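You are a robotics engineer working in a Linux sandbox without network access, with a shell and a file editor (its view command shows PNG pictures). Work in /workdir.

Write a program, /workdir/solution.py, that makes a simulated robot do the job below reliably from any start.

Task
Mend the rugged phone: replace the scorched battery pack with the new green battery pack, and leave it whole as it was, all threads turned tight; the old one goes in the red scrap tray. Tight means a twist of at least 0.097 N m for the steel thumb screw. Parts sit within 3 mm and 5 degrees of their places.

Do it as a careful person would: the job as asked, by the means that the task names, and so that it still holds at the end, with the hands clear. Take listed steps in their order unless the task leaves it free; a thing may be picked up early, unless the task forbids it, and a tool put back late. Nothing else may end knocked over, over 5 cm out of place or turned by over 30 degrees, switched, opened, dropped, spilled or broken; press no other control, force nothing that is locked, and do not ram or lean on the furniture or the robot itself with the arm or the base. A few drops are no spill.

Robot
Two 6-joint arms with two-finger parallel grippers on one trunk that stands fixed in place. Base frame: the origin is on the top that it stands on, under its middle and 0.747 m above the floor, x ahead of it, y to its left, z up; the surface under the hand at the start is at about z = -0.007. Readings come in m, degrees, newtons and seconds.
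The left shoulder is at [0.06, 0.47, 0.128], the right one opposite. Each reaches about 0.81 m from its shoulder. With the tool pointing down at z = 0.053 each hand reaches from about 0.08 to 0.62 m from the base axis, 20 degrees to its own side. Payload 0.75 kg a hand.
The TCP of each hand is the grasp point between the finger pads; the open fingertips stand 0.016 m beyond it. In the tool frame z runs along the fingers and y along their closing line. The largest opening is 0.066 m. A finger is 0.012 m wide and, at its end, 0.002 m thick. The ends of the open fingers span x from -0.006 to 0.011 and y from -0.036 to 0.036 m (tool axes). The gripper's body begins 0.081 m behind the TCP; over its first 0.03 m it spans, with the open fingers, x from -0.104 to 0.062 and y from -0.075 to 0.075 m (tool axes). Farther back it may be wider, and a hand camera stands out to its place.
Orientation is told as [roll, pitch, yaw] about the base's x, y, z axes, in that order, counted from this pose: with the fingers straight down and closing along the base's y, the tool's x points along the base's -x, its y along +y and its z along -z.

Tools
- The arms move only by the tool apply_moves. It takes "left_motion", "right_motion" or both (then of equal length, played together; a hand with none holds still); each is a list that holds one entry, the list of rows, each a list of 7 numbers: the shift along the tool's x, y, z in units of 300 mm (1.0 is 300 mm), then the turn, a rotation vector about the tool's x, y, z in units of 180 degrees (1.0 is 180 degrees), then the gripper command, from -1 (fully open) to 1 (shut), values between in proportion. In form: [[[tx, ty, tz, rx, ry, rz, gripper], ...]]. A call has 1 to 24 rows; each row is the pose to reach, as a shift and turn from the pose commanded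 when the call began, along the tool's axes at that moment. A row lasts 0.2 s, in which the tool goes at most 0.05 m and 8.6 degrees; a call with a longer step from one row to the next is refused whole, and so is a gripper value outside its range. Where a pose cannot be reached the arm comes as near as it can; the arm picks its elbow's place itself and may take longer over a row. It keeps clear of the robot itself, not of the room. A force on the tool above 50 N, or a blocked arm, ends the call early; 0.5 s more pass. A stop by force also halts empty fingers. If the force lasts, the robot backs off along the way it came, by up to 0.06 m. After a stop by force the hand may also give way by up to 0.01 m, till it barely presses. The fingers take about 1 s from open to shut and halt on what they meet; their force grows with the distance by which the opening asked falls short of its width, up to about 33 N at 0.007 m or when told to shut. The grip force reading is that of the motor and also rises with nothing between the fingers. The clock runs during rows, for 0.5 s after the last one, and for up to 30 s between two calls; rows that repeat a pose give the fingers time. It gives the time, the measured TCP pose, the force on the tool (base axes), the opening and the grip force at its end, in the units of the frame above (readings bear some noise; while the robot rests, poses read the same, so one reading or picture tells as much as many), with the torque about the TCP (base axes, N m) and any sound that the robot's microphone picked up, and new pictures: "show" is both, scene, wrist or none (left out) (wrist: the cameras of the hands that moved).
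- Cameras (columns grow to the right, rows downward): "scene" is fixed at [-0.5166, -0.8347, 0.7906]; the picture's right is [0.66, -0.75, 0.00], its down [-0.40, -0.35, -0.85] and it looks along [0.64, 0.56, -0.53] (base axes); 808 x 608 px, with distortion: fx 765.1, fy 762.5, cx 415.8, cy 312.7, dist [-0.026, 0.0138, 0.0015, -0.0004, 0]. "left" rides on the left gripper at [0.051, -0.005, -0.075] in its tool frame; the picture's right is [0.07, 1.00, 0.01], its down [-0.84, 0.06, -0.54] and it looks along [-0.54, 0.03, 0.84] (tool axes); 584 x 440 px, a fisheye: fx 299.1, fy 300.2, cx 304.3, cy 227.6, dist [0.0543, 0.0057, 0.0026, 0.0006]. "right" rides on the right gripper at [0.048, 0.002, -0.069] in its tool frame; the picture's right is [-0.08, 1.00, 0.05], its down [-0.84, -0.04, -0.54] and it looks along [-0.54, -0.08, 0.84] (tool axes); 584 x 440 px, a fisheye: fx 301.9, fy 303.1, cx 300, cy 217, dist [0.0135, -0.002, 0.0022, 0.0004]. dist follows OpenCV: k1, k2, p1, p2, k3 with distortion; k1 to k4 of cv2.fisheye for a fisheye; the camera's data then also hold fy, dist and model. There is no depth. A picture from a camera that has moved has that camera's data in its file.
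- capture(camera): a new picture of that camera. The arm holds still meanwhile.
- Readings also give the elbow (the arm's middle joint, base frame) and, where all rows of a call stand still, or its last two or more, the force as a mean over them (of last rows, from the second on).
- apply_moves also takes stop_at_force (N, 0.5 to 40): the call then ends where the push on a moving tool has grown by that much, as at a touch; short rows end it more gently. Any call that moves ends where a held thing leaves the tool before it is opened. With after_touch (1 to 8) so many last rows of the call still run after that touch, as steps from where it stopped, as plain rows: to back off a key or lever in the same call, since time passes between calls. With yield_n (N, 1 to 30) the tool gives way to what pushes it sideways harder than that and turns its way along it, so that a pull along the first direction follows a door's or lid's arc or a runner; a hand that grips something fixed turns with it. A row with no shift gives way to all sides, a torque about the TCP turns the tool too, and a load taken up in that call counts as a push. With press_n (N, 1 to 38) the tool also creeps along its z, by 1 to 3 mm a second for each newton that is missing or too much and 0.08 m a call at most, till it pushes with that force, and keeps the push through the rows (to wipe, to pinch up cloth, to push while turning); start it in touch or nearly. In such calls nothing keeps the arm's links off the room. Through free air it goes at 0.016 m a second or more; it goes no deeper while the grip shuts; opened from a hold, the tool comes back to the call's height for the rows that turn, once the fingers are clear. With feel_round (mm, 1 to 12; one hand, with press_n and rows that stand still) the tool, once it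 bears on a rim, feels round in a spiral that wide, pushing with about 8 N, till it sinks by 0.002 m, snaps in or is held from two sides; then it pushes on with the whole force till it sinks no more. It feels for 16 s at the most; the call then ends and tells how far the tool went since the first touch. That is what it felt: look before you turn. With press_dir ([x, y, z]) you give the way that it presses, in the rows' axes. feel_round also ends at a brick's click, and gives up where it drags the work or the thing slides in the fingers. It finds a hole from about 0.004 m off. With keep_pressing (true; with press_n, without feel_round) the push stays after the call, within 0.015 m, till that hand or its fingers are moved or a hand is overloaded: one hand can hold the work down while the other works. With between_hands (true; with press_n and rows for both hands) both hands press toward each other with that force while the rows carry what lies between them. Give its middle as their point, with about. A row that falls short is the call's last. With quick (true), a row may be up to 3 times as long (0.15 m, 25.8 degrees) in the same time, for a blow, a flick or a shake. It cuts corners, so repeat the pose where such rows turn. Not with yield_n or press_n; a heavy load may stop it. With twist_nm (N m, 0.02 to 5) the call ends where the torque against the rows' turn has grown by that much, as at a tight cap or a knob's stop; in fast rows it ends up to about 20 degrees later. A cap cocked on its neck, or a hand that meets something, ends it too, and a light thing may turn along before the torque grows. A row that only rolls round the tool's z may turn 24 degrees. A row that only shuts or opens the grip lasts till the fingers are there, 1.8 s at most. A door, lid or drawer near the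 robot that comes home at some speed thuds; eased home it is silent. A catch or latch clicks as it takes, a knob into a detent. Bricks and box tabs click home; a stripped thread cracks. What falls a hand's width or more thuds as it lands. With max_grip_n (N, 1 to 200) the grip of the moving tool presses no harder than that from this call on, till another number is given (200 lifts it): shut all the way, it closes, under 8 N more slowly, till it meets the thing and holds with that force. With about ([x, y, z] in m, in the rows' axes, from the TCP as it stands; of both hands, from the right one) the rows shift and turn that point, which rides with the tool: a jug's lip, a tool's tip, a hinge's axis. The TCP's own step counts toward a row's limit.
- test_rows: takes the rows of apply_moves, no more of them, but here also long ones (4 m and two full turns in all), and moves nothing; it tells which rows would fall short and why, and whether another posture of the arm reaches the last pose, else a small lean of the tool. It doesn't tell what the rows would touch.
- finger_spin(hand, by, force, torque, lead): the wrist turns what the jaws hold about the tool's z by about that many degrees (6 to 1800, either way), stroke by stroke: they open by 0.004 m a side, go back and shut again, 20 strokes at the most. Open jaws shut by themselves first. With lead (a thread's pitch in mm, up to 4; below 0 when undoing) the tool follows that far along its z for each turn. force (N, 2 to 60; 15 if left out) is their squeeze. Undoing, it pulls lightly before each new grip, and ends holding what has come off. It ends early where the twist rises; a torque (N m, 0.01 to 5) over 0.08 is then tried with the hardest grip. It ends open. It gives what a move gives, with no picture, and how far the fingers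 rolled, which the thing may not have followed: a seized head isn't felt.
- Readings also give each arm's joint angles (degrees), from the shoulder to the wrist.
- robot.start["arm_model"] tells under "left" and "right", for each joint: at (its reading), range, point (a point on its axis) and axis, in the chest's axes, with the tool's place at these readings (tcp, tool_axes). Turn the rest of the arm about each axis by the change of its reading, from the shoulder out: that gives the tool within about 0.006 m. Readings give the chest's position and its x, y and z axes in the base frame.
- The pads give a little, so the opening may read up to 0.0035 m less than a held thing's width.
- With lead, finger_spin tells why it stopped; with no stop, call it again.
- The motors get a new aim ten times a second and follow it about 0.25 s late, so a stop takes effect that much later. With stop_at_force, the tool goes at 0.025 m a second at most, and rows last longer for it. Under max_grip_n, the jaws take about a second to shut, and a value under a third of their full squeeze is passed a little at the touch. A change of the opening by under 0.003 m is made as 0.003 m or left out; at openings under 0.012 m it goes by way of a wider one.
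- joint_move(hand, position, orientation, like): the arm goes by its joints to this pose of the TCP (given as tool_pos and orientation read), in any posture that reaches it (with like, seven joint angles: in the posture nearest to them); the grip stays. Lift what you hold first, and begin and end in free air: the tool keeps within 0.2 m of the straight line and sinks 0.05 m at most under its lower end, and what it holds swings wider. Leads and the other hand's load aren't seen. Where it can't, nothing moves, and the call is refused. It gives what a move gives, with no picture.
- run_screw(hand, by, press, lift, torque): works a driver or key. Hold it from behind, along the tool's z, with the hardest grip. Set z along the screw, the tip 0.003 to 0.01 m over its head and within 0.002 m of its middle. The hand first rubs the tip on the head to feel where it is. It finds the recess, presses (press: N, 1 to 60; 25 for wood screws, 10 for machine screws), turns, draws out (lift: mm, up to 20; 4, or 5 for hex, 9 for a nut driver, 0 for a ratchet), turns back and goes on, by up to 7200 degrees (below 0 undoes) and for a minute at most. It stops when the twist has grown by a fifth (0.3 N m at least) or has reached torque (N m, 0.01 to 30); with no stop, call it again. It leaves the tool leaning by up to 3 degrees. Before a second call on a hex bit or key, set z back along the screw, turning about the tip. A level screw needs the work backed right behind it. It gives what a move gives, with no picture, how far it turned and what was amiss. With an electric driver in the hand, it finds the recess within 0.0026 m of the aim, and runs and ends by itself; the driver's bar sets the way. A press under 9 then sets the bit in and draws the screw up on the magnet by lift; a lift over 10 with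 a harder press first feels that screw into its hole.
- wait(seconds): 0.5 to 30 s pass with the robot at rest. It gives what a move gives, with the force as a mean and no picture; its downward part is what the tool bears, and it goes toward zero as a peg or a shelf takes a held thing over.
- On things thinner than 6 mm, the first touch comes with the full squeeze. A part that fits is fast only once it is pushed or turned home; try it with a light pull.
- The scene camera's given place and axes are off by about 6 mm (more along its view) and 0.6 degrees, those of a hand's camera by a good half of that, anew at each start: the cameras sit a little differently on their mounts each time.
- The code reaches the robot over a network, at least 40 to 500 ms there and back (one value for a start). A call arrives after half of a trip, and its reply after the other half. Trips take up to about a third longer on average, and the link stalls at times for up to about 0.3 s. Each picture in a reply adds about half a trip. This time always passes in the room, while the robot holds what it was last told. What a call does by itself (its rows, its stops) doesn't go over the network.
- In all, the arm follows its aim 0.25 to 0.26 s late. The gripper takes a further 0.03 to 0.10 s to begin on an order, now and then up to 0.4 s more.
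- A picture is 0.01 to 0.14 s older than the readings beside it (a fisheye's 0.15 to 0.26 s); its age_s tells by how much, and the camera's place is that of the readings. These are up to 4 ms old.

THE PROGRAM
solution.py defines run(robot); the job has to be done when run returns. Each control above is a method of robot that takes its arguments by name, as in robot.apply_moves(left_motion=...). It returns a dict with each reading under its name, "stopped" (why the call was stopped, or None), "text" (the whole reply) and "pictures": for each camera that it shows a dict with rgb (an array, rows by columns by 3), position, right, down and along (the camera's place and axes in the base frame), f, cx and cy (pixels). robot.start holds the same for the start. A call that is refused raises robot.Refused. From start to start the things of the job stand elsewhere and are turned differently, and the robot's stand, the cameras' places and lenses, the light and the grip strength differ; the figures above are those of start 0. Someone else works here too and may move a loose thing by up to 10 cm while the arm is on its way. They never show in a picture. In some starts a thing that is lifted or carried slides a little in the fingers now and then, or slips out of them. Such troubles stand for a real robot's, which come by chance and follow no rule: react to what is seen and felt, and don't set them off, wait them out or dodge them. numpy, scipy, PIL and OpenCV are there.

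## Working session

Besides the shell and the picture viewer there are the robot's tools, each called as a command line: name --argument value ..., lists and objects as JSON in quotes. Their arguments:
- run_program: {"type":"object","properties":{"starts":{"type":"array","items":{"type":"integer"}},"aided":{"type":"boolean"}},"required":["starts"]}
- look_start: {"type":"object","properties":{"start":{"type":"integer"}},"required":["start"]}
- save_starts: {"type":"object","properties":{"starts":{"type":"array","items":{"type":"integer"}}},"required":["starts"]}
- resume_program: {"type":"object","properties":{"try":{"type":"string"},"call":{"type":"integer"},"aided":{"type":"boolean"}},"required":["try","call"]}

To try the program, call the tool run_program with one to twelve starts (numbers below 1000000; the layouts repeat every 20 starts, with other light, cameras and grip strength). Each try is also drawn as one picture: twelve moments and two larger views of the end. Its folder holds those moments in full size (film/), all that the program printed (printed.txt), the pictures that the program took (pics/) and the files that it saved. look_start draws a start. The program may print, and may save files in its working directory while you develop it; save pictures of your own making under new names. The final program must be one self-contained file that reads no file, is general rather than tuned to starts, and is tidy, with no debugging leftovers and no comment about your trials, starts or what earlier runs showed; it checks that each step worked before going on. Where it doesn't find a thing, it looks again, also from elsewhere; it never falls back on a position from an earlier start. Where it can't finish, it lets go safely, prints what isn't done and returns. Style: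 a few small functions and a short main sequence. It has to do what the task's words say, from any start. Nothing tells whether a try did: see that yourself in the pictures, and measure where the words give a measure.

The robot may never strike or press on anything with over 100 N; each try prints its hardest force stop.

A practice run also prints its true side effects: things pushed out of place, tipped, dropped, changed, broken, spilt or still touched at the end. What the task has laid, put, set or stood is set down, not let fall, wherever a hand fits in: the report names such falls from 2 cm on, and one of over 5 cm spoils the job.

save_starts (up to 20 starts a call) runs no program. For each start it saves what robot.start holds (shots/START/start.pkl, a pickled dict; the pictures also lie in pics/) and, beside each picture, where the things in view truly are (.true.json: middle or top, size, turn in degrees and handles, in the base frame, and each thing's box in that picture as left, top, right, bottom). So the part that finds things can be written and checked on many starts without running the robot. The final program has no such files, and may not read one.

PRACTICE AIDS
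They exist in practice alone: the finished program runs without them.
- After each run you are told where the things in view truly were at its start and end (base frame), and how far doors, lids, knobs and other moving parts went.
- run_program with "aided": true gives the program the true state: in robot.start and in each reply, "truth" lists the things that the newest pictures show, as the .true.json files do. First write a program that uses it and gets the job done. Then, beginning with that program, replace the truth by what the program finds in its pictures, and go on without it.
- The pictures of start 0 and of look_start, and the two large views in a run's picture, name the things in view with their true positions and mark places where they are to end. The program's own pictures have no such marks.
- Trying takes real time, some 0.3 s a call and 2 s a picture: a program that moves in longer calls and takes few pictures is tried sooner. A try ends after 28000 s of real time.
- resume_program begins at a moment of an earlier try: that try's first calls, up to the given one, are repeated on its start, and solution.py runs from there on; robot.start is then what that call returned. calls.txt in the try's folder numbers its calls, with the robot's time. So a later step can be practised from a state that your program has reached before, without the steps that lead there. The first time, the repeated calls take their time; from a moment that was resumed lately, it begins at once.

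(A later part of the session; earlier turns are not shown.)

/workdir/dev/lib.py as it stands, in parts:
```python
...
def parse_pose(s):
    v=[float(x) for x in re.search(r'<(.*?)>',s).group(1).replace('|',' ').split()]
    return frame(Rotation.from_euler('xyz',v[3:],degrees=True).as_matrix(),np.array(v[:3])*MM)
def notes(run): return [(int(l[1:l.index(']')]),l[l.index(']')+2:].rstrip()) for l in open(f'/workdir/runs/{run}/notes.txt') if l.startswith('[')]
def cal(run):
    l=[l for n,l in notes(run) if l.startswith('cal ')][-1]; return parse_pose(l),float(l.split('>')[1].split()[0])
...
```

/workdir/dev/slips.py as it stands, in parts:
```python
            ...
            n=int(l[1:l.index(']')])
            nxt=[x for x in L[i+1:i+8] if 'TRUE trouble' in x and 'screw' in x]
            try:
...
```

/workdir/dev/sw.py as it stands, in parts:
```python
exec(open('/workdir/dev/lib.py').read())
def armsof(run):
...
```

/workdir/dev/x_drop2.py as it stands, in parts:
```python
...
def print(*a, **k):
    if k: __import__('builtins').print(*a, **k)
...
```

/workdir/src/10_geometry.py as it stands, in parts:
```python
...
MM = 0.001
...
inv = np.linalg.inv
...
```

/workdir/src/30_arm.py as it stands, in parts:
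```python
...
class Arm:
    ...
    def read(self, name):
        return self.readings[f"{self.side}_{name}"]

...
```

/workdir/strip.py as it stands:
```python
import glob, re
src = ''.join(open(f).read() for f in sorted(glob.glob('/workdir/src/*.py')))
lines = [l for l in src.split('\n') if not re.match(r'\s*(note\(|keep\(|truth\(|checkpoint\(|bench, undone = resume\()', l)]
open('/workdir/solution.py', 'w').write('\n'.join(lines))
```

run_program --starts '[800,801,802,806,807,809,810,813,815,816,818,819]' --aided true

```text
start 800: the program ran to its end; ended at 1355 s after 862 calls; force stops 0; side effects: none; picture: runs/061_start800/film.png
truly, at the start (base frame, m): new green battery pack middle [0.296, 0.003, -0.001], turned -43.0 degrees; yellow battery cover middle [0.327, -0.174, 0.02], turned -95.0 degrees; steel thumb screw middle [0.331, -0.122, 0.023], turned 157.0 degrees; steel thumb screw middle [0.322, -0.225, 0.024], turned -164.0 degrees; red scrap tray top [0.287, -0.411, -0.003], turned -88.0 degrees; rugged phone middle [0.328, -0.162, 0.008], turned -95.0 degrees; red scrap tray middle [0.287, -0.411, 0.007], turned -88.0 degrees; leaflet middle [0.485, -0.27, 0.123], turned -98.0 degrees
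truly, at the end (base frame, m): new green battery pack middle [0.296, 0.003, -0.001], turned -43.0 degrees; yellow battery cover middle [0.327, -0.174, 0.02], turned -95.0 degrees; steel thumb screw middle [0.331, -0.122, 0.027], turned -171.0 degrees; steel thumb screw middle [0.322, -0.225, 0.027], turned -167.0 degrees; red scrap tray top [0.287, -0.411, -0.003], turned -88.0 degrees; rugged phone middle [0.327, -0.162, 0.008], turned -95.0 degrees; leaflet middle [0.485, -0.27, 0.123], turned -98.0 degrees; screenless blue phone middle [0.412, 0.459, 0.014], turned -137.0 degrees; red scrap tray middle [0.287, -0.411, 0.007], turned -88.0 degrees; ribbed parts rest middle [0.446, 0.423, 0.001], turned -137.0 degrees; new white screen middle [0.476, 0.39, 0.011], turned -137.0 degrees; red press pad middle [0.292, 0.616, -0.002], turned -87.0 degrees

start 801: the program ran to its end; ended at 1412 s after 829 calls; force stops 0; side effects: none; picture: runs/061_start801/film.png
truly, at the start (base frame, m): new green battery pack middle [0.211, 0.09, 0.003], turned -54.0 degrees; yellow battery cover middle [0.286, -0.124, 0.025], turned -91.0 degrees; steel thumb screw middle [0.287, -0.069, 0.028], turned -91.0 degrees; steel thumb screw middle [0.285, -0.178, 0.028], turned -140.0 degrees; red scrap tray top [0.253, -0.356, 0.0], turned -93.0 degrees; rugged phone middle [0.286, -0.111, 0.012], turned -91.0 degrees; leaflet middle [0.514, -0.038, 0.12], turned -91.0 degrees; red scrap tray middle [0.253, -0.356, 0.01], turned -93.0 degrees
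truly, at the end (base frame, m): new green battery pack middle [0.211, 0.09, 0.003], turned -54.0 degrees; yellow battery cover middle [0.287, -0.123, 0.025], turned -91.0 degrees; steel thumb screw middle [0.287, -0.07, 0.032], turned -54.0 degrees; steel thumb screw middle [0.285, -0.179, 0.032], turned -134.0 degrees; red scrap tray top [0.253, -0.356, 0.0], turned -93.0 degrees; rugged phone middle [0.286, -0.112, 0.012], turned -91.0 degrees; screenless blue phone middle [0.305, 0.512, 0.018], turned -106.0 degrees; leaflet middle [0.514, -0.038, 0.12], turned -91.0 degrees; red scrap tray middle [0.253, -0.356, 0.01], turned -93.0 degrees; ribbed parts rest middle [0.35, 0.499, 0.005], turned -106.0 degrees; new white screen middle [0.391, 0.487, 0.015], turned -106.0 degrees; red press pad middle [0.174, 0.656, 0.002], turned -63.0 degrees

start 802: the program ran to its end; ended at 856 s after 398 calls; force stops 0; side effects: mend cover is still touched; picture: runs/061_start802/film.png
truly, at the start (base frame, m): new green battery pack middle [0.228, 0.104, 0.006], turned 67.0 degrees; yellow battery cover middle [0.367, -0.034, 0.028], turned -94.0 degrees; steel thumb screw middle [0.371, 0.022, 0.032], turned 110.0 degrees; steel thumb screw middle [0.363, -0.089, 0.031], turned -94.0 degrees; red scrap tray top [0.344, -0.254, 0.003], turned -107.0 degrees; rugged phone middle [0.368, -0.021, 0.015], turned -94.0 degrees; red scrap tray middle [0.344, -0.254, 0.014], turned -107.0 degrees; leaflet middle [0.593, -0.113, 0.138], turned -92.0 degrees; screenless blue phone middle [0.356, 0.498, 0.021], turned -83.0 degrees; ribbed parts rest middle [0.407, 0.504, 0.008], turned -83.0 degrees; new white screen middle [0.452, 0.51, 0.019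], turned -83.0 degrees
truly, at the end (base frame, m): new green battery pack middle [0.228, 0.104, 0.006], turned 67.0 degrees; yellow battery cover middle [0.276, -0.042, 0.03], turned -98.0 degrees; steel thumb screw middle [0.202, 0.04, 0.008], turned -145.0 degrees; steel thumb screw middle [0.197, -0.082, 0.013], turned 81.0 degrees; scorched battery pack middle [0.367, -0.033, 0.025], turned -94.0 degrees; red scrap tray top [0.344, -0.254, 0.003], turned -107.0 degrees; rugged phone middle [0.367, -0.021, 0.015], turned -94.0 degrees; red scrap tray middle [0.344, -0.254, 0.014], turned -107.0 degrees; screenless blue phone middle [0.356, 0.498, 0.021], turned -83.0 degrees; ribbed parts rest middle [0.407, 0.504, 0.008], turned -83.0 degrees; leaflet middle [0.593, -0.113, 0.138], turned -92.0 degrees; new white screen middle [0.452, 0.51, 0.019], turned -83.0 degrees

start 806: the program ran to its end; ended at 936 s after 689 calls; force stops 0; side effects: none; picture: runs/061_start806/film.png
truly, at the start (base frame, m): new green battery pack middle [0.101, 0.222, 0.005], turned 63.0 degrees; yellow battery cover middle [0.299, -0.01, 0.027], turned -84.0 degrees; steel thumb screw middle [0.293, 0.046, 0.032], turned 139.0 degrees; steel thumb screw middle [0.305, -0.066, 0.031], turned -5.0 degrees; red scrap tray top [0.294, -0.252, 0.002], turned -71.0 degrees; leaflet middle [0.521, -0.068, 0.124], turned -77.0 degrees; rugged phone middle [0.298, 0.003, 0.014], turned -84.0 degrees; red scrap tray middle [0.294, -0.252, 0.012], turned -71.0 degrees; screenless blue phone middle [0.241, 0.522, 0.022], turned -46.0 degrees
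truly, at the end (base frame, m): new green battery pack middle [0.101, 0.222, 0.005], turned 63.0 degrees; yellow battery cover middle [0.299, -0.011, 0.027], turned -83.0 degrees; steel thumb screw middle [0.293, 0.046, 0.034], turned 26.0 degrees; steel thumb screw middle [0.304, -0.066, 0.034], turned -130.0 degrees; red scrap tray top [0.294, -0.252, 0.002], turned -71.0 degrees; rugged phone middle [0.297, 0.003, 0.014], turned -84.0 degrees; leaflet middle [0.521, -0.068, 0.124], turned -77.0 degrees; screenless blue phone middle [0.241, 0.522, 0.022], turned -46.0 degrees; red scrap tray middle [0.294, -0.252, 0.012], turned -71.0 degrees; ribbed parts rest middle [0.275, 0.555, 0.008], turned -46.0 degrees; new white screen middle [0.305, 0.585, 0.019], turned -46.0 degrees; red press pad middle [0.075, 0.677, 0.003], turned -122.0 degrees

start 807: the program ran to its end; ended at 1488 s after 1037 calls; force stops 0; side effects: none; picture: runs/061_start807/film.png
truly, at the start (base frame, m): new green battery pack middle [0.251, 0.21, 0.006], turned -147.0 degrees; yellow battery cover middle [0.339, -0.025, 0.027], turned -93.0 degrees; steel thumb screw middle [0.341, 0.027, 0.03], turned -93.0 degrees; steel thumb screw middle [0.336, -0.077, 0.031], turned 168.0 degrees; red scrap tray top [0.329, -0.236, 0.003], turned -87.0 degrees; rugged phone middle [0.339, -0.013, 0.014], turned -93.0 degrees; red scrap tray middle [0.329, -0.236, 0.014], turned -87.0 degrees; leaflet middle [0.538, -0.113, 0.136], turned -86.0 degrees; screenless blue phone middle [0.349, 0.487, 0.023], turned -58.0 degrees; ribbed parts rest middle [0.395, 0.515, 0.009], turned -58.0 degrees
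truly, at the end (base frame, m): new green battery pack middle [0.251, 0.21, 0.006], turned -147.0 degrees; yellow battery cover middle [0.339, -0.025, 0.027], turned -94.0 degrees; steel thumb screw middle [0.341, 0.027, 0.033], turned 44.0 degrees; steel thumb screw middle [0.336, -0.078, 0.033], turned -171.0 degrees; red scrap tray top [0.329, -0.236, 0.003], turned -87.0 degrees; rugged phone middle [0.339, -0.013, 0.014], turned -93.0 degrees; leaflet middle [0.538, -0.113, 0.136], turned -86.0 degrees; red scrap tray middle [0.329, -0.236, 0.014], turned -87.0 degrees; screenless blue phone middle [0.349, 0.487, 0.023], turned -58.0 degrees; ribbed parts rest middle [0.395, 0.515, 0.009], turned -58.0 degrees; new white screen middle [0.436, 0.54, 0.02], turned -58.0 degrees

start 809: the program ran to its end; ended at 715 s after 434 calls; force stops 0; side effects: none; picture: runs/061_start809/film.png
truly, at the start (base frame, m): new green battery pack middle [0.223, 0.171, 0.003], turned 99.0 degrees; yellow battery cover middle [0.358, 0.06, 0.023], turned -83.0 degrees; steel thumb screw middle [0.353, 0.109, 0.025], turned -83.0 degrees; steel thumb screw middle [0.364, 0.01, 0.027], turned -34.0 degrees; red scrap tray top [0.382, -0.156, 0.001], turned -83.0 degrees; red scrap tray middle [0.382, -0.156, 0.011], turned -83.0 degrees; rugged phone middle [0.357, 0.071, 0.011], turned -83.0 degrees; leaflet middle [0.544, 0.212, 0.135], turned -73.0 degrees
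truly, at the end (base frame, m): new green battery pack middle [0.223, 0.171, 0.003], turned 99.0 degrees; yellow battery cover middle [0.25, 0.054, 0.002], turned -83.0 degrees; steel thumb screw middle [0.246, 0.105, 0.009], turned 171.0 degrees; steel thumb screw middle [0.245, 0.013, 0.015], turned -129.0 degrees; scorched battery pack middle [0.36, 0.059, 0.019], turned -83.0 degrees; red scrap tray top [0.382, -0.156, 0.001], turned -83.0 degrees; rugged phone middle [0.358, 0.07, 0.011], turned -83.0 degrees; red scrap tray middle [0.382, -0.156, 0.011], turned -83.0 degrees; leaflet middle [0.544, 0.212, 0.135], turned -73.0 degrees

start 810: the program ran to its end; ended at 701 s after 348 calls; force stops 0; side effects: mend cover is still touched; picture: runs/061_start810/film.png
truly, at the start (base frame, m): new green battery pack middle [0.156, 0.209, -0.003], turned 137.0 degrees; yellow battery cover middle [0.241, -0.019, 0.02], turned -96.0 degrees; steel thumb screw middle [0.248, 0.038, 0.025], turned 132.0 degrees; steel thumb screw middle [0.235, -0.076, 0.023], turned -96.0 degrees; red scrap tray top [0.182, -0.237, -0.005], turned -98.0 degrees; leaflet middle [0.44, 0.006, 0.128], turned -96.0 degrees; red scrap tray middle [0.182, -0.237, 0.005], turned -98.0 degrees; rugged phone middle [0.243, -0.006, 0.007], turned -96.0 degrees
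truly, at the end (base frame, m): new green battery pack middle [0.156, 0.209, -0.003], turned 137.0 degrees; yellow battery cover middle [0.164, -0.022, 0.029], turned -100.0 degrees; steel thumb screw middle [0.08, 0.056, 0.0], turned -96.0 degrees; steel thumb screw middle [0.087, -0.064, 0.005], turned 2.0 degrees; scorched battery pack middle [0.241, -0.019, 0.017], turned -97.0 degrees; red scrap tray top [0.182, -0.237, -0.005], turned -98.0 degrees; rugged phone middle [0.243, -0.006, 0.007], turned -97.0 degrees; red scrap tray middle [0.182, -0.237, 0.005], turned -98.0 degrees; leaflet middle [0.44, 0.006, 0.128], turned -96.0 degrees; new white screen middle [0.298, 0.53, 0.011], turned -146.0 degrees; ribbed parts rest middle [0.273, 0.567, 0.0], turned -146.0 degrees; screenless blue phone middle [0.245, 0.608, 0.013], turned -146.0 degrees; red press pad middle [0.214, 0.719, -0.004], turned -136.0 degrees

start 813: the program ran to its end; ended at 1336 s after 1043 calls; force stops 0; side effects: none; picture: runs/061_start813/film.png
truly, at the start (base frame, m): new green battery pack middle [0.222, -0.038, -0.003], turned -156.0 degrees; yellow battery cover middle [0.346, -0.101, 0.019], turned -96.0 degrees; steel thumb screw middle [0.351, -0.047, 0.022], turned -96.0 degrees; steel thumb screw middle [0.341, -0.154, 0.023], turned -21.0 degrees; red scrap tray top [0.302, -0.336, -0.005], turned -96.0 degrees; leaflet middle [0.536, 0.017, 0.122], turned -90.0 degrees; rugged phone middle [0.347, -0.088, 0.007], turned -96.0 degrees; red scrap tray middle [0.302, -0.336, 0.006], turned -96.0 degrees; screenless blue phone middle [0.343, 0.417, 0.012], turned -43.0 degrees
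truly, at the end (base frame, m): new green battery pack middle [0.21, -0.022, -0.003], turned -150.0 degrees; yellow battery cover middle [0.346, -0.102, 0.019], turned -94.0 degrees; steel thumb screw middle [0.351, -0.047, 0.025], turned -82.0 degrees; steel thumb screw middle [0.341, -0.155, 0.025], turned -22.0 degrees; red scrap tray top [0.302, -0.336, -0.005], turned -96.0 degrees; rugged phone middle [0.347, -0.089, 0.007], turned -95.0 degrees; screenless blue phone middle [0.343, 0.417, 0.012], turned -43.0 degrees; leaflet middle [0.536, 0.017, 0.122], turned -90.0 degrees; ribbed parts rest middle [0.377, 0.453, 0.0], turned -43.0 degrees; red scrap tray middle [0.302, -0.336, 0.006], turned -96.0 degrees; new white screen middle [0.407, 0.485, 0.01], turned -43.0 degrees; red press pad middle [0.309, 0.7, -0.004], turned -43.0 degrees

start 815: the program ran to its end; ended at 939 s after 565 calls; force stops 0; side effects: none; picture: runs/061_start815/film.png
truly, at the start (base frame, m): new green battery pack middle [0.133, 0.108, 0.002], turned 122.0 degrees; yellow battery cover middle [0.362, 0.046, 0.023], turned -96.0 degrees; steel thumb screw middle [0.367, 0.095, 0.026], turned 125.0 degrees; steel thumb screw middle [0.357, -0.004, 0.026], turned 175.0 degrees; red scrap tray top [0.323, -0.187, 0.001], turned -83.0 degrees; red scrap tray middle [0.323, -0.187, 0.011], turned -83.0 degrees; rugged phone middle [0.363, 0.057, 0.011], turned -96.0 degrees; leaflet middle [0.58, 0.043, 0.13], turned -91.0 degrees
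truly, at the end (base frame, m): new green battery pack middle [0.133, 0.108, 0.002], turned 122.0 degrees; yellow battery cover middle [0.297, 0.055, 0.012], turned -99.0 degrees; steel thumb screw middle [0.198, 0.088, 0.005], turned -13.0 degrees; steel thumb screw middle [0.288, 0.006, 0.014], turned 121.0 degrees; scorched battery pack middle [0.362, 0.046, 0.019], turned -95.0 degrees; red scrap tray top [0.323, -0.187, 0.001], turned -83.0 degrees; rugged phone middle [0.363, 0.057, 0.011], turned -96.0 degrees; leaflet middle [0.58, 0.043, 0.13], turned -91.0 degrees; red scrap tray middle [0.323, -0.187, 0.011], turned -83.0 degrees

start 816: the program ran to its end; ended at 1466 s after 963 calls; force stops 0; side effects: none; picture: runs/061_start816/film.png
truly, at the start (base frame, m): new green battery pack middle [0.227, -0.173, 0.005], turned 105.0 degrees; yellow battery cover middle [0.323, -0.151, 0.026], turned -93.0 degrees; steel thumb screw middle [0.326, -0.1, 0.029], turned -111.0 degrees; steel thumb screw middle [0.32, -0.202, 0.029], turned -118.0 degrees; red scrap tray top [0.28, -0.38, 0.003], turned -113.0 degrees; new white screen middle [0.357, 0.473, 0.018], turned -53.0 degrees; ribbed parts rest middle [0.322, 0.446, 0.008], turned -53.0 degrees; screenless blue phone middle [0.283, 0.417, 0.02], turned -53.0 degrees; red scrap tray middle [0.28, -0.38, 0.014], turned -113.0 degrees; red press pad middle [0.272, 0.641, 0.004], turned -120.0 degrees; leaflet middle [0.623, 0.696, 0.122], turned -93.0 degrees; rugged phone middle [0.324, -0.139, 0.014], turned -93.0 degrees; leaflet middle [0.532, -0.085, 0.122], turned -98.0 degrees
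truly, at the end (base frame, m): new green battery pack middle [0.227, -0.173, 0.005], turned 105.0 degrees; yellow battery cover middle [0.323, -0.151, 0.026], turned -93.0 degrees; steel thumb screw middle [0.326, -0.1, 0.033], turned -79.0 degrees; steel thumb screw middle [0.321, -0.202, 0.033], turned -110.0 degrees; red scrap tray top [0.28, -0.38, 0.003], turned -113.0 degrees; rugged phone middle [0.324, -0.139, 0.014], turned -93.0 degrees; screenless blue phone middle [0.283, 0.417, 0.02], turned -53.0 degrees; ribbed parts rest middle [0.322, 0.446, 0.008], turned -53.0 degrees; leaflet middle [0.532, -0.085, 0.122], turned -98.0 degrees; new white screen middle [0.357, 0.473, 0.018], turned -53.0 degrees; red scrap tray middle [0.28, -0.38, 0.014], turned -113.0 degrees; red press pad middle [0.272, 0.641, 0.004], turned -120.0 degrees

start 818: the program ran to its end; ended at 1540 s after 960 calls; force stops 0; side effects: none; picture: runs/061_start818/film.png
truly, at the start (base frame, m): new green battery pack middle [0.158, 0.016, 0.0], turned 128.0 degrees; yellow battery cover middle [0.258, -0.087, 0.022], turned -93.0 degrees; steel thumb screw middle [0.261, -0.033, 0.026], turned 72.0 degrees; steel thumb screw middle [0.255, -0.141, 0.025], turned -93.0 degrees; red scrap tray top [0.215, -0.316, -0.002], turned -104.0 degrees; leaflet middle [0.449, -0.02, 0.136], turned -92.0 degrees; rugged phone middle [0.259, -0.075, 0.009], turned -93.0 degrees; red scrap tray middle [0.215, -0.316, 0.008], turned -104.0 degrees
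truly, at the end (base frame, m): new green battery pack middle [0.158, 0.016, 0.0], turned 128.0 degrees; yellow battery cover middle [0.259, -0.087, 0.022], turned -93.0 degrees; steel thumb screw middle [0.261, -0.033, 0.028], turned -172.0 degrees; steel thumb screw middle [0.255, -0.141, 0.028], turned 46.0 degrees; red scrap tray top [0.215, -0.316, -0.002], turned -104.0 degrees; rugged phone middle [0.259, -0.075, 0.009], turned -93.0 degrees; screenless blue phone middle [0.259, 0.452, 0.015], turned -62.0 degrees; leaflet middle [0.449, -0.02, 0.136], turned -92.0 degrees; ribbed parts rest middle [0.306, 0.477, 0.003], turned -62.0 degrees; new white screen middle [0.348, 0.5, 0.013], turned -62.0 degrees; red scrap tray middle [0.215, -0.316, 0.008], turned -104.0 degrees; red press pad middle [0.15, 0.68, -0.001], turned -107.0 degrees

start 819: the program ran to its end; ended at 812 s after 449 calls; force stops 0; side effects: none; picture: runs/061_start819/film.png
truly, at the start (base frame, m): new green battery pack middle [0.151, 0.276, -0.003], turned -132.0 degrees; yellow battery cover middle [0.258, 0.01, 0.02], turned -88.0 degrees; steel thumb screw middle [0.256, 0.066, 0.022], turned -88.0 degrees; steel thumb screw middle [0.26, -0.047, 0.022], turned -88.0 degrees; red scrap tray top [0.238, -0.223, -0.006], turned -99.0 degrees; leaflet middle [0.458, 0.075, 0.125], turned -94.0 degrees; rugged phone middle [0.257, 0.023, 0.006], turned -88.0 degrees; red scrap tray middle [0.238, -0.223, 0.005], turned -99.0 degrees
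truly, at the end (base frame, m): new green battery pack middle [0.151, 0.276, -0.003], turned -132.0 degrees; yellow battery cover middle [0.191, 0.013, 0.019], turned -81.0 degrees; steel thumb screw middle [0.068, -0.012, -0.001], turned 143.0 degrees; steel thumb screw middle [0.197, -0.042, 0.02], turned 166.0 degrees; scorched battery pack middle [0.231, 0.021, 0.027], turned -81.0 degrees; red scrap tray top [0.238, -0.223, -0.006], turned -99.0 degrees; rugged phone middle [0.256, 0.023, 0.013], turned -89.0 degrees; red scrap tray middle [0.238, -0.223, 0.005], turned -99.0 degrees; leaflet middle [0.458, 0.075, 0.125], turned -94.0 degrees
```

```bash
cd /workdir && python strip.py; cat > dev/drops.py <<'EOF'
exec(open('/workdir/dev/lib.py').read())
for r in sorted(glob.glob(f'/workdir/runs/{sys.argv[1]}*/notes.txt')):
    run=r.split('/')[-2]; N=notes(run); C,s=cal(run); table=C[2,3]-.033*s; out=[]
    for i,(n,l) in enumerate(N):
        if l.startswith('DROP cover'):
            P=parse_pose(l); rel=(inv(C)@P)[:2,3]/MM
            T=[m for k,m in N[i+1:i+9] if 'TRUE trouble' in m and ('cover' in m or 'screw' in m)]
            out.append('[%d]%d/h%d:t%s'%(n,rel[1],(P[2,3]-table)/MM-4,','.join(str(x[4]) for t in T for x in eval(t[t.index('['):]))))
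        elif l.startswith('R spilt') or l.endswith('False'): out.append(l.upper())
        elif l.startswith('TROUBLE') and 'dropped' not in l: out.append(f'({n} {l[12:34]})')
    print(run[9:],' '.join(out))
EOF
python dev/drops.py 061
```

```text
800 [345]26/h36:t9,9,11 (524 phone still hung on th) [554]94/h24:t0,12,17 [591]27/h31:t0,13,12 (757 phone still hung on th) [789]79/h30:t9,11,11
801 [323]86/h27:t9,11,10 (526 phone still hung on th) [558]54/h42:t8,9,11 (733 phone still hung on th) [763]30/h41:t8,11,11
802 [321]110/h24:t0,8,16 [362]42/h40:t25,25,25 (392 cover has moved) R SPILT
806 [303]89/h30:t8,12,12 [340]26/h41:t9,9,9 [436]57/h41:t19,19,19 (466 fingers did not get ro) [560]104/h27:t0,13,17 [597]80/h31:t19,19,19 (628 fingers did not get ro)
807 [322]72/h33:t21,21,21 [398]135/h26:t0,12,12 (599 phone still hung on th) [629]17/h40:t9,9,16 [670]76/h29:t8,8,11 (849 phone still hung on th) [882]72/h32:t21,21,21 [959]83/h28:t9,11,10
809 [329]21/h36:t22,22,22 [424]107/h26:t0,17,90 R SPILT
810 [314]43/h43:t32,32,32 (342 cover has moved) R SPILT
813 [329]29/h41:t7,7,13 (382 fingers did not get ro) [412]97/h26:t9,9,10 (586 phone still hung on th) [618]18/h39:t0,17,17 [658]21/h38:t0,17,15 (837 phone still hung on th) [868]17/h40:t9,9,17 [947]81/h26:t0,12,13 (978 fingers did not get ro)
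815 [324]34/h37:t9,10,11 (524 phone still hung on th) [555]34/h37:t23,90,23 R SPILT
816 [293]111/h30:t13,13,13 [329]82/h29:t3,3,7 (498 phone still hung on th) [535]113/h29:t13,13,13 [609]77/h29:t7,7,7 (797 phone still hung on th) [828]56/h36:t11,11,11 [902]126/h22:t13,13,13
818 [310]24/h40:t26,26,37 [389]82/h27:t9,9,10 (569 phone still hung on th) [601]72/h35:t21,21,21 [676]121/h22:t0,17,12 (857 phone still hung on th) [892]88/h29:t8,11,11
819 [313]26/h40:t8,12,12 [350]88/h25:t8,12,11 [439]22/h72:t84,90,94 R SPILT
```

```bash
cd /workdir && ls && wc -l src/*.py solution.py && cat src/40_job.py
```

```text
__pycache__
dev
mk.sh
n.sh
old
pics
runs
shots
solution.py
src
start0
strip.py
sum.sh
    96 src/10_geometry.py
   168 src/20_view.py
   132 src/25_parts.py
   247 src/30_arm.py
   587 src/40_job.py
  1204 solution.py
  2434 total
# ---------------------------------------------------------------- finding things

class Bench:
    """The two arms and what is known of the things on the table."""

    def __init__(self, robot):
        readings = dict(robot.start)
        self.left, self.right = self.arms = [Arm(robot, side, readings) for side in ("left", "right")]
        self.cover = Part("cover", (128, 58, 11), "yellow", warmth,
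                          stripes=np.arange(-3, 4) * 9.35, bite=7, proud=11, entry=8)
        self.new = Part("new pack", (75.6, 47.7, 12), "green", greenness, bite=5, proud=8, entry=4)
        self.old = Part("scorched pack", (75.6, 47.7, 12), "brown", brownness, bite=5, proud=8)
        self.tray = Part("scrap tray", (136, 95, 28), "red")
        self.troubles = (Trouble, robot.Refused)
        self.table, self.phone = -0.005, None


def nearest(bench, pose):
    return min(bench.arms, key=lambda arm: arm.distance(pose))


def off_phone(bench, pose):
    """The way to a pose from the nearest point of the phone's middle line."""
    x, y, _ = carry(inv(bench.phone), pose[:3, 3])
    return bench.phone[:3, :3] @ [x - np.clip(x, -0.05, 0.06), y, 0]


def passing_height(bench, load, pose):
    """How high a hand passes over the things. The cover goes low, since a fall could throw its screws out."""
    if load is not bench.cover:
        return bench.table + (0.05 if load else 0.075)
    distance = norm(off_phone(bench, pose)) / load.scale
    return bench.table + np.interp(distance, (0.057, 0.092), (0.042, 0.026)) * load.scale


def go(bench, arm, goal):
    """Bring a hand to a pose, over the things on the table and with the other arm out of the way."""
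    for mover, pose in [(other, other.rest) for other in bench.arms if other is not arm] + [(arm, goal)]:
        if mover is arm or not within(mover.pose(), pose, spread(30, 20)):
            mover.travel(pose, partial(passing_height, bench, mover.load))


def look_from(bench, arm, pose):
    go(bench, arm, arm.drawn_in(pose))
    return arm.look()


def lookout(arm, x, y):
    return level(x, y * arm.sign, arm.rest[2, 3], yaw_of(arm.rest))


def find_fingers(bench, arm):
    for y in (0.36, 0.28, 0.2):
        go(bench, arm, lookout(arm, 0.21, y))
        if arm.find_own_fingers():
            return
    raise Trouble(f"the {arm.side} camera does not make out its fingers")


def search(bench, part, height, arms):
    """Look over the table from one place after another till the part shows."""
    yaw = 90 * DEG if part.pose is None else yaw_of(part.pose)
    guess = level(z=bench.table + height, yaw=yaw)
    for x, ys in ((0.25, (0.25, 0.13, 0.36, 0.03)), (0.15, (0.07, 0.2)), (0.28, (0.46,))):
        for arm in arms:
            if any(part.see(look_from(bench, arm, lookout(arm, x, y)), guess, radius=1) for y in ys):
                return
    raise Trouble(f"the {part.name} is nowhere to be seen")


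def see_near(bench, part, view, guess):
    """Look for a part from close by, where its label can be read too."""
    found = part.see(view, guess)
    if found and part is bench.new:
        part.pose = label_forward(view, part.pose, part.scale)
    return found


def locate(bench, part):
    """Look at a part from right above it; follow it or search for it if it has moved."""
    for _ in range(5):
        arm, before = nearest(bench, part.pose), part.pose
        facing = min(flat(before), flat(before) @ level(yaw=np.pi),
                     key=lambda pose: abs(wrap(yaw_of(pose) - yaw_of(arm.rest) * 1.2)))
        view = look_from(bench, arm, facing @ level(-0.015, 0, 0.1))
        if not see_near(bench, part, view, before):
            search(bench, part, part.size[2], sorted(bench.arms, key=lambda other: other is not arm))
        elif norm((part.pose - before)[:2, 3]) < 0.03:
            return view
    raise Trouble(f"the {part.name} cannot be made out")


def fit_joints(bench, sights):
    """Joint errors and the cover's pose and size from (arm, joints, cover before the camera) sights."""
    def misfit(guess):
        cover, scale, zeros = level(*guess[:4]), guess[4], dict(zip(bench.arms, guess[5:].reshape(2, 6)))
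        misses = [six_of(inv(cover) @ arm.chain(joints + zeros[arm])[0] @ arm.eye
                         @ frame(seen[:3, :3], seen[:3, 3] * scale)) / spread(0.8, 0.25)
                  for arm, joints, seen in sights]
        usual = np.tile([0.8, 0.3, 0.4, 2, 1.5, 2], 2) * DEG
        return np.r_[np.ravel(misses), guess[5:] / usual, (scale - 1) / 0.05]

    cover = bench.cover
    start = np.r_[cover.pose[:3, 3], yaw_of(cover.pose), cover.scale, bench.left.zero, bench.right.zero]
    best = least_squares(misfit, start, loss="soft_l1", f_scale=2).x
    cover.pose, (bench.left.zero, bench.right.zero) = level(*best[:4]), best[5:].reshape(2, 6)
    cover.scale = bench.new.scale = bench.old.scale = best[4]
    note("cal", cover.pose, cover.scale, bench.left.zero / DEG, bench.right.zero / DEG, np.std(misfit(best)))


def calibrate(bench):
    """Look at the cover with both hands from several sides, to learn where the hands truly are."""
    cover, sights = bench.cover, []
    for arm in sorted(bench.arms, key=lambda arm: arm.distance(cover.pose)):
        count = len(sights)
        for x, y, z, turn in ((0, 0, 0.13, 0), (0, -0.03, 0.1, 20), (0, 0.03, 0.1, -20),
                              (0, 0, 0.04, 0), (-0.05, 0, 0.045, 0)):
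            middle = level(*cover.pose[:3, 3], arm.bearing(cover.pose) - 10 * DEG * arm.sign)
            view = look_from(bench, arm, middle @ level(x, y, z, turn * DEG))
            if cover.see(view, cover.pose):
                seen = inv(view.pose) @ cover.pose
                sights.append((arm, arm.joints(), frame(seen[:3, :3], seen[:3, 3] / cover.scale)))
                fit_joints(bench, sights)
        if len(sights) < count + 2:
            raise Trouble(f"the {arm.side} hand does not see the cover well enough")
    bench.phone = above(cover.pose, -cover.size[2])
    bench.table, bench.old.pose = bench.phone[2, 3] - 0.022 * cover.scale, bench.old.seat(bench.phone)
    for part in (cover, bench.new, bench.old, bench.tray):  # the leaflet behind shows their likenesses
        part.farthest = bench.phone[0, 3] + 0.11


def measure_phone(bench, view, tilt):
    edges = scaled(PHONE_EDGES, bench.cover.scale)
    return fit_edges([(view, warmth(view.rgb), edges)], bench.phone, spread(5, (tilt, tilt, 2)), 5 * MM)


def see_phone(bench, view):
    pose, share = measure_phone(bench, view, 0.5)
    note("phone", pose, share)
    if share < 0.5:
        raise Trouble("the phone is not in its place")
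    bench.phone = pose


def learn_marks(bench, arm, hover):
    """Edges of the phone and its holder, by which a hand at this pose over it can steer when loaded."""
    for height in (0.035, 0):
        see_phone(bench, look_from(bench, arm, above(flat(bench.phone) @ hover, height)))
    arm.settle(flat(bench.phone) @ hover, MM)
    view = arm.look()
    see_phone(bench, view)
    points = (grid(-0.085, 0.11, -0.06, 0.06, 0.3 * MM) - [0, 0, 0.004]) * bench.cover.scale
    return [(tone, learn_edges(view, tone(view.rgb), bench.phone, points)) for tone in (brightness, warmth)]


def ways(bench, part, pose, reach=REACH):
    """The (arm, turn) pairs with which a hand has room to hold the part at this pose, best first."""
    def roomy(arm, hand):
        body = carry(hand, [(0.105, 0, 0), (-0.08, 0, 0), (0, 0.08, 0), (0, -0.08, 0)])
        at_leaflet = hand[0, 0] > 0.8 and hand[0, 3] > bench.phone[0, 3] - 0.01
        at_pole = norm(body[:, :2], axis=1).min() < 0.045
        return arm.distance(hand) < reach and abs(arm.swivel(hand)) < 160 * DEG and not (at_leaflet or at_pole)

    pairs = [(arm, turn) for arm in bench.arms for turn in (0, np.pi) if roomy(arm, part.grasp(pose, turn))]
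    return sorted(pairs, key=lambda way: (way[0].distance(pose), abs(way[0].swivel(part.grasp(pose, way[1])))))


def free_place(bench, arm, part, wish, yaws, suits):
    """A pose for the part on bare table, as near to the wished point as suits."""
    step = 4 * MM
    points = grid(0, 0.44, wish[1] - 0.3, wish[1] + 0.3, step) + [0, 0, bench.table]
    bare = np.any([bare_table(look_from(bench, arm, lookout(arm, 0.2, y)), points) for y in (0.26, 0.14, 0.02)], 0)
    bare &= points[..., 0] < bench.phone[0, 3] + 0.05
    half = np.array([part.size[0] / 2 + 0.012, WIDE / 2 + 0.018])
    footprints = [np.float32(np.all(patch(norm(half), step, yaw) < half, -1)) for yaw in yaws]
    clutter = np.array([1 - cv2.filter2D(np.float32(bare), -1, footprint / footprint.sum(),
                                         borderType=cv2.BORDER_CONSTANT) for footprint in footprints])
    cost = 10 * clutter + norm(points[..., :2] - wish, axis=-1)
    keep(bare)
    for index in sorted(zip(*np.nonzero(clutter < 0.04)), key=lambda index: cost[index]):
        place = level(*points[index[1:]] + [0, 0, part.size[2]], yaws[index[0]])
        if suits(place):
            note("place", part.name, place, clutter[index])
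            return place
    raise Trouble(f"there is no free place for the {part.name}")


# ---------------------------------------------------------------- handling parts

def pick(bench, arm, part, turn):
    """Take a part across its width, looking at it all the way down, and lift it clear."""
    def grasp():
        before = part.pose
        if not (see_near(bench, part, arm.look(), before) and within(part.pose, before, spread(15, 12))):
            raise Trouble(f"the {part.name} has moved")
        return part.grasp(part.pose if tilt_of(part.pose) > 4 * DEG else flat(part.pose), turn)

    go(bench, arm, above(part.grasp(flat(part.pose), turn), 0.04))
    arm.jaws(part.size[1] + 0.01)
    arm.glide(grasp() @ level(z=part.bite + 6 * MM), pace=0.008)
    for _ in range(4):
        goal = grasp()
        if within(arm.pose(), goal, spread((1.5, 0.8, 20), (3, 3, 1.5))):
            break
        arm.settle(goal @ level(z=part.bite + 4 * MM))
    if arm.lower(goal) > 1.5 * MM:
        arm.jaws(part.size[1] + 3 * MM)
        arm.lower(goal)
    goal = grasp()
    note("grasp", inv(goal) @ arm.pose())
    if not within(arm.pose(), above(goal, -1.5 * MM), spread((6, 5, 4), 6)):
        rake(bench, arm)
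        raise Trouble(f"the fingers did not get round the {part.name}")
    if abs(arm.jaws(0) + 2 * MM - part.size[1]) > 4 * MM:
        raise Trouble(f"the fingers did not get hold of the {part.name}")
    arm.load, arm.hold, arm.source = part, inv(part.grasp(np.eye(4), turn)), flat(part.pose)
    lift(bench, arm, 0.019)
    truth("picked")


def rake(bench, arm):
    """Beside the phone's holder, drag the lowered fingers and what lies between them away from it."""
    away = off_phone(bench, arm.pose()) @ arm.pose()[:3, :3]
    if 0.045 < norm(away) < 0.11:
        arm.play([level(*away / norm(away) * step * MM) for step in range(3, 34, 3)])


def lift(bench, arm, height):
    """Raise the held part. If the phone hangs on it, set it back and undo the screws more."""
    def phone_heights():
        phone, _ = measure_phone(bench, check_hold(arm), 3)
        return carry(phone, [(SCREW_X, 0, 0), (-SCREW_X, 0, 0)])[:, 2]

    start, part = arm.pose(), arm.load
    before = phone_heights() if is_at_seat(bench, part) else None
    for first in (6.5, 7.5, 8.5):
        if (arm.pose() - start)[2, 3] < 7 * MM:
            arm.nudge(start, max(first * MM - (arm.pose() - start)[2, 3], 1.5 * MM))
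    if before is not None:
        rise = phone_heights() - before
        note("lift", (arm.pose() - start)[2, 3], rise / MM)
        if rise.max() > 1.7 * MM:
            arm.lower(start)
            release(arm)
            for end in (-1, 1) if part is bench.cover else ():
                undo_screw(bench, end, 3)
            raise Trouble(f"the phone still hung on the {part.name}")
    arm.glide(above(start, height), pace=3 * MM)


def is_at_seat(bench, part):
    return within(part.pose, part.seat(bench.phone), spread(12, 12))


def check_hold(arm):
    """Look how the part lies in the fingers now. Gives the view, with the part masked."""
    view, hand, part = arm.look(), arm.pose(), arm.load
    if arm.read("finger_gap") < part.size[1] - 8 * MM:
        raise Trouble(f"the {part.name} slipped out")
    if part.see(view, hand @ arm.hold) and norm((part.pose - hand)[:3, 3]) < 0.04:
        arm.hold = inv(hand) @ part.pose
    note("hold", arm.hold)
    view.hide(part.corners(hand @ arm.hold))
    return view


def release(arm):
    part = arm.load
    arm.relax()
    part.pose, arm.load = arm.pose() @ arm.hold, None
    arm.jaws(part.size[1] + 7 * MM)
    arm.glide(above(arm.pose(), 0.035), pace=5 * MM)
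    arm.jaws(WIDE)
    truth("released")


def set_down(bench, arm, place):
    go(bench, arm, above(place, 0.022) @ inv(arm.hold))
    check_hold(arm)
    goal = place @ inv(arm.hold)
    arm.glide(above(goal, 0.015), pace=6 * MM)
    if arm.lower(goal, 6 * MM) > 10 * MM:
        raise Trouble(f"something lies under the {arm.load.name}")
    release(arm)


def insert(bench, arm, marks):
    """Line the held part up over its seat in the phone and ease it in; lift it again if it catches."""
    part = arm.load

    def aim():
        view = check_hold(arm)
        sets = [(view, tone(view.rgb), edges) for tone, edges in marks]
        phone, share = fit_edges(sets, bench.phone, spread(3, (0.5, 0.5, 1)), 3 * MM)
        if share > 0.4:
            bench.phone = phone
        note("aim", inv(part.seat(bench.phone)) @ arm.pose() @ arm.hold, share)
        return part.seat(bench.phone) @ inv(arm.hold)

    def line_up():
        for _ in range(8):
            hover = above(aim(), part.hover)
            if within(arm.pose(), hover, spread((1, 1, 2), (1.2, 1.2, 1))):
                break
            arm.settle(hover, tries=3)
        arm.nudge(hover, -1.5 * MM)

    def enters():
        stalls = 0
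        for _ in range(18):
            goal = aim()
            clearance = (arm.pose() - goal)[2, 3] - part.entry * part.scale
            if clearance < -0.55 * MM or stalls == 3:
                break
            stalls += not arm.creep(goal) and clearance < MM
        note("rim", clearance / MM, stalls)
        truth("lowered")
        return clearance < -0.55 * MM

    go(bench, arm, above(part.seat(bench.phone), part.hover + 6 * MM) @ inv(arm.hold))
    for _ in range(10):
        line_up()
        # The cover slides home by itself: a screw that meets its thread under a held cover may spring out.
        if enters() and (part is bench.cover or arm.lower(aim()) < 2.5 * MM):
            return release(arm)
        lift(bench, arm, 0.01)
    raise Trouble(f"the {part.name} does not go into its seat")


def bring_near(bench, part, wanted):
    """One of the wanted ways to take the part; if need be it is first laid where there is one."""
    def fitting(pose, *reach):
        return [way for way in wanted if way in ways(bench, part, pose, *reach)]

    in_the_way = part is not bench.old and within(flat(part.pose), bench.phone, spread((110, 60, 60), 360))
    if in_the_way or not fitting(part.pose):
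        if not ways(bench, part, part.pose, REACH + 0.01):
            raise Trouble(f"no hand reaches the {part.name}")
        arm, turn = ways(bench, part, part.pose, REACH + 0.01)[0]
        place = free_place(bench, arm, part, (0.19, 0), np.arange(12) * 30 * DEG, lambda pose: (
            (arm, turn) in ways(bench, part, pose, REACH - 0.02)
            and all(fitting(pose @ level(yaw=slant * DEG), REACH - 0.02) for slant in (-12, 12))))
        pick(bench, arm, part, turn)
        set_down(bench, arm, place)
        locate(bench, part)
    if not fitting(part.pose):
        raise Trouble(f"the {part.name} does not lie within reach")
    return fitting(part.pose)[0]


def is_seated(bench, part):
    view = locate(bench, part)
    if not is_at_seat(bench, part):
        return False
    view.hide(part.corners(part.pose))
    see_phone(bench, view)
    note("seated?", inv(part.seat(bench.phone)) @ part.pose)
    slack = 2 if part is bench.cover else 3.3  # a pack's sides show, which makes it seem nearer
    return within(part.pose, part.seat(bench.phone), spread((3, 2.5, slack), (1.8, 1.8, 3)))


def let_go(bench):
    """Put back what a hand still holds, open the fingers and raise both hands."""
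    for arm in bench.arms:
        if arm.load and arm.jaws(0) > arm.load.size[1] - 8 * MM:
            try:
                set_down(bench, arm, arm.source)
            except bench.troubles:
                arm.lower(above(arm.pose(), bench.table - arm.pose()[2, 3]))
                release(arm)
        if arm.load:
            fallen = flat(arm.pose() @ arm.hold)
            arm.load.pose, arm.load = above(fallen, bench.table + 0.02 - fallen[2, 3]), None
        if arm.opening == 0:
            arm.jaws(arm.read("finger_gap") + 0.012)
        if arm.pose()[2, 3] < bench.table + 0.07:
            arm.glide(above(arm.pose(), bench.table + 0.075 - arm.pose()[2, 3]), pace=6 * MM)
        arm.jaws(WIDE)


# ---------------------------------------------------------------- screws

SWEEP = 160 * DEG
TWIST = 0.11


def straddle(arm, head):
    arm.jaws(0.03)
    arm.settle(above(head, 0.015), MM)
    if arm.lower(head) > 4 * MM:
        raise Trouble("the fingers did not get round the screw")
    arm.relax()


def reach_screw(bench, end):
    """Put the nearer hand's open fingers round a screw, centred first if it sits off its hole."""
    cover = bench.cover
    arm = nearest(bench, cover.pose @ level(end * SCREW_X))
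    offset = level(end * SCREW_X * cover.scale, yaw=np.pi * (arm is bench.left))
    for _ in range(4):
        for height in (0.048, 0.021):
            view = look_from(bench, arm, above(flat(cover.pose) @ offset, height))
            if not cover.see(view, cover.pose):
                raise Trouble("the cover cannot be made out")
        hole = flat(cover.pose @ offset)
        head, shift = above(hole, 3.3 * MM), find_head(view, hole, cover.scale)
        if abs(shift[1]) < 2.5 * MM and norm(shift) < 4 * MM:
            straddle(arm, head)
            return arm, head
        straddle(arm, head @ level(*shift))
        arm.jaws(0)
        for across in np.linspace(shift[1], -4 * MM * np.sign(shift[1]), 5)[1:]:
            arm.nudge(head @ level(y=across))
        arm.jaws(0.03)
        leave_screw(arm)
    raise Trouble("a screw does not sit in its hole")


def leave_screw(arm):
    arm.glide(above(arm.pose(), 0.04), pace=8 * MM)
    arm.jaws(WIDE)
    truth("left screw")


def grip_screw(arm, head, swivel):
    arm.roll(swivel - arm.swivel(arm.pose()), pace=22 * DEG)
    if norm((arm.pose() - head)[:2, 3]) > 9 * MM:
        raise Trouble("the hand strayed from the screw")
    arm.settle(level(*head[:3, 3], arm.bearing(head) + swivel), MM, 6)
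    if not 0.011 < arm.jaws(0) < 0.021:
        raise Trouble("the fingers did not get hold of the screw")


def stroke(arm, head, sense, run_up=0.0):
    """One turn of the wrist: sense 1 undoes, -1 does up. Gives the angle up to a stop by twist."""
    start = -SWEEP * (sense + arm.sign) / 2
    grip_screw(arm, head, start + sense * run_up)
    if run_up:
        arm.nudge(arm.pose(), -MM, touching=True)  # a screw that is lifted drops back into its thread
        arm.roll(-sense * run_up)
    turned = np.inf
    if arm.roll(sense * SWEEP, twist_nm=TWIST):
        turned = abs(arm.swivel(arm.pose()) - start)
        arm.roll(sense * 12 * DEG, pace=5 * DEG)
    note("stroke", sense, turned / DEG, inv(head) @ arm.pose(), arm.read("torque")[2], arm.read("finger_gap"))
    arm.relax()
    arm.jaws(0.03)
    return turned


def wind(arm, head, sense, strokes):
    """Turn a screw stroke by stroke; True if it comes to a stop that holds in a fresh grip too."""
    return any(stroke(arm, head, sense) < np.inf and stroke(arm, head, sense) < 40 * DEG
               for _ in range(strokes))


def undo_screw(bench, end, strokes=17):
    """Turn a screw out of its thread, and to and fro over the thread's start, where it may hang."""
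    arm, head = reach_screw(bench, end)
    wind(arm, head, 1, strokes)
    if all(stroke(arm, head, 1, run_up=105 * DEG) < np.inf for _ in range(3)):
        raise Trouble("a screw does not come free")
    leave_screw(arm)


def start_screw(bench, end):
    arm, head = reach_screw(bench, end)
    wind(arm, head, -1, 7)
    leave_screw(arm)


def tighten_screw(bench, end):
    arm, head = reach_screw(bench, end)
    if not wind(arm, head, -1, 22):
        raise Trouble("a screw does not get tight")
    leave_screw(arm)


# ---------------------------------------------------------------- the job

def find_things(bench):
    for arm in bench.arms:
        find_fingers(bench, arm)
    search(bench, bench.cover, 0.033, [bench.right, bench.left])
    calibrate(bench)
    search(bench, bench.new, bench.new.size[2], [bench.left, bench.right])
    search(bench, bench.tray, bench.tray.size[2], [bench.right, bench.left])


def take_cover_off(bench):
    cover = bench.cover
    locate(bench, cover)
    if cover.pose[2, 3] > bench.table + cover.size[2] + 8 * MM:
        arm, turn = ways(bench, cover, cover.pose, REACH + 0.01)[0]
        wish = bench.phone[:2, 3] + [-0.12, 0.03 * arm.sign]
        place = free_place(bench, arm, cover, wish, [yaw_of(bench.phone)],
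                           lambda pose: (arm, turn) in ways(bench, cover, pose, REACH - 0.03))
        pick(bench, arm, cover, turn)
        set_down(bench, arm, place)


def is_scrapped(bench):
    view = locate(bench, bench.tray)
    pose, score = bench.old.spot(view, above(bench.tray.pose, -0.012), 0.06)
    note("scrapped?", inv(bench.tray.pose) @ pose, score)
    return score > 0.2 and within(pose, bench.tray.pose, spread((40, 22, 40), 360))


def scrap_old_pack(bench):
    old, tray = bench.old, bench.tray
    if is_scrapped(bench):
        return
    locate(bench, old)
    arm, turn = bring_near(bench, old, [(nearest(bench, tray.pose), turn) for turn in (0, np.pi)])
    pick(bench, arm, old, turn)
    go(bench, arm, tray.pose @ level(-0.02, 0, 0.025))
    if tray.overlap(check_hold(arm)) < 0.5:
        raise Trouble("the scrap tray has moved")
    set_down(bench, arm, tray.pose @ level(z=4 * MM + old.size[2] - tray.size[2], yaw=turn))
    if not is_scrapped(bench):
        raise Trouble("the scorched pack is not in the tray")


def fit(bench, part):
    if is_seated(bench, part):
        return
    arm, turn = bring_near(bench, part, ways(bench, part, part.seat(bench.phone)))
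    marks = learn_marks(bench, arm, part.grasp(part.seat(level(z=part.hover - MM)), turn))
    pick(bench, arm, part, turn)
    insert(bench, arm, marks)
    if not is_seated(bench, part):
        raise Trouble(f"the {part.name} does not sit right")


def put_cover_on(bench):
    if not is_seated(bench, bench.cover):
        take_cover_off(bench)
        fit(bench, bench.new)
        fit(bench, bench.cover)


def check_cover(bench):
    if not is_seated(bench, bench.cover):
        raise Trouble("the cover does not sit right")


STEPS = {"find the things": find_things,
         "undo the right screw": lambda bench: undo_screw(bench, -1),
         "undo the left screw": lambda bench: undo_screw(bench, 1),
         "take the cover off": take_cover_off,
         "put the scorched pack in the tray": scrap_old_pack,
         "fit the new pack": lambda bench: fit(bench, bench.new),
         "put the cover on": put_cover_on,
         "start the right screw": lambda bench: start_screw(bench, -1),
         "tighten the left screw": lambda bench: tighten_screw(bench, 1),
         "tighten the right screw": lambda bench: tighten_screw(bench, -1),
         "check the cover": check_cover}


def attempt(bench, step, tries=8):
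    """Do a step; after trouble let go and begin it anew."""
    for count in range(tries):
        try:
            if count:
                let_go(bench)
            step(bench)
            return True
        except bench.troubles as trouble:
            print("Trouble:", trouble)
            note("TROUBLE", trouble)
            truth("trouble")
    return False


def withdraw(bench):
    let_go(bench)
    go(bench, bench.left, bench.left.rest)


def run(robot):
    bench, undone = Bench(robot), list(STEPS)
    bench, undone = resume(robot, bench, undone)
    while undone and attempt(bench, STEPS[undone[0]]):
        undone.pop(0)
        checkpoint(bench, undone)
    attempt(bench, withdraw, 3)
    print("Not done: " + ", ".join(undone) if undone else "The phone is mended.")
```

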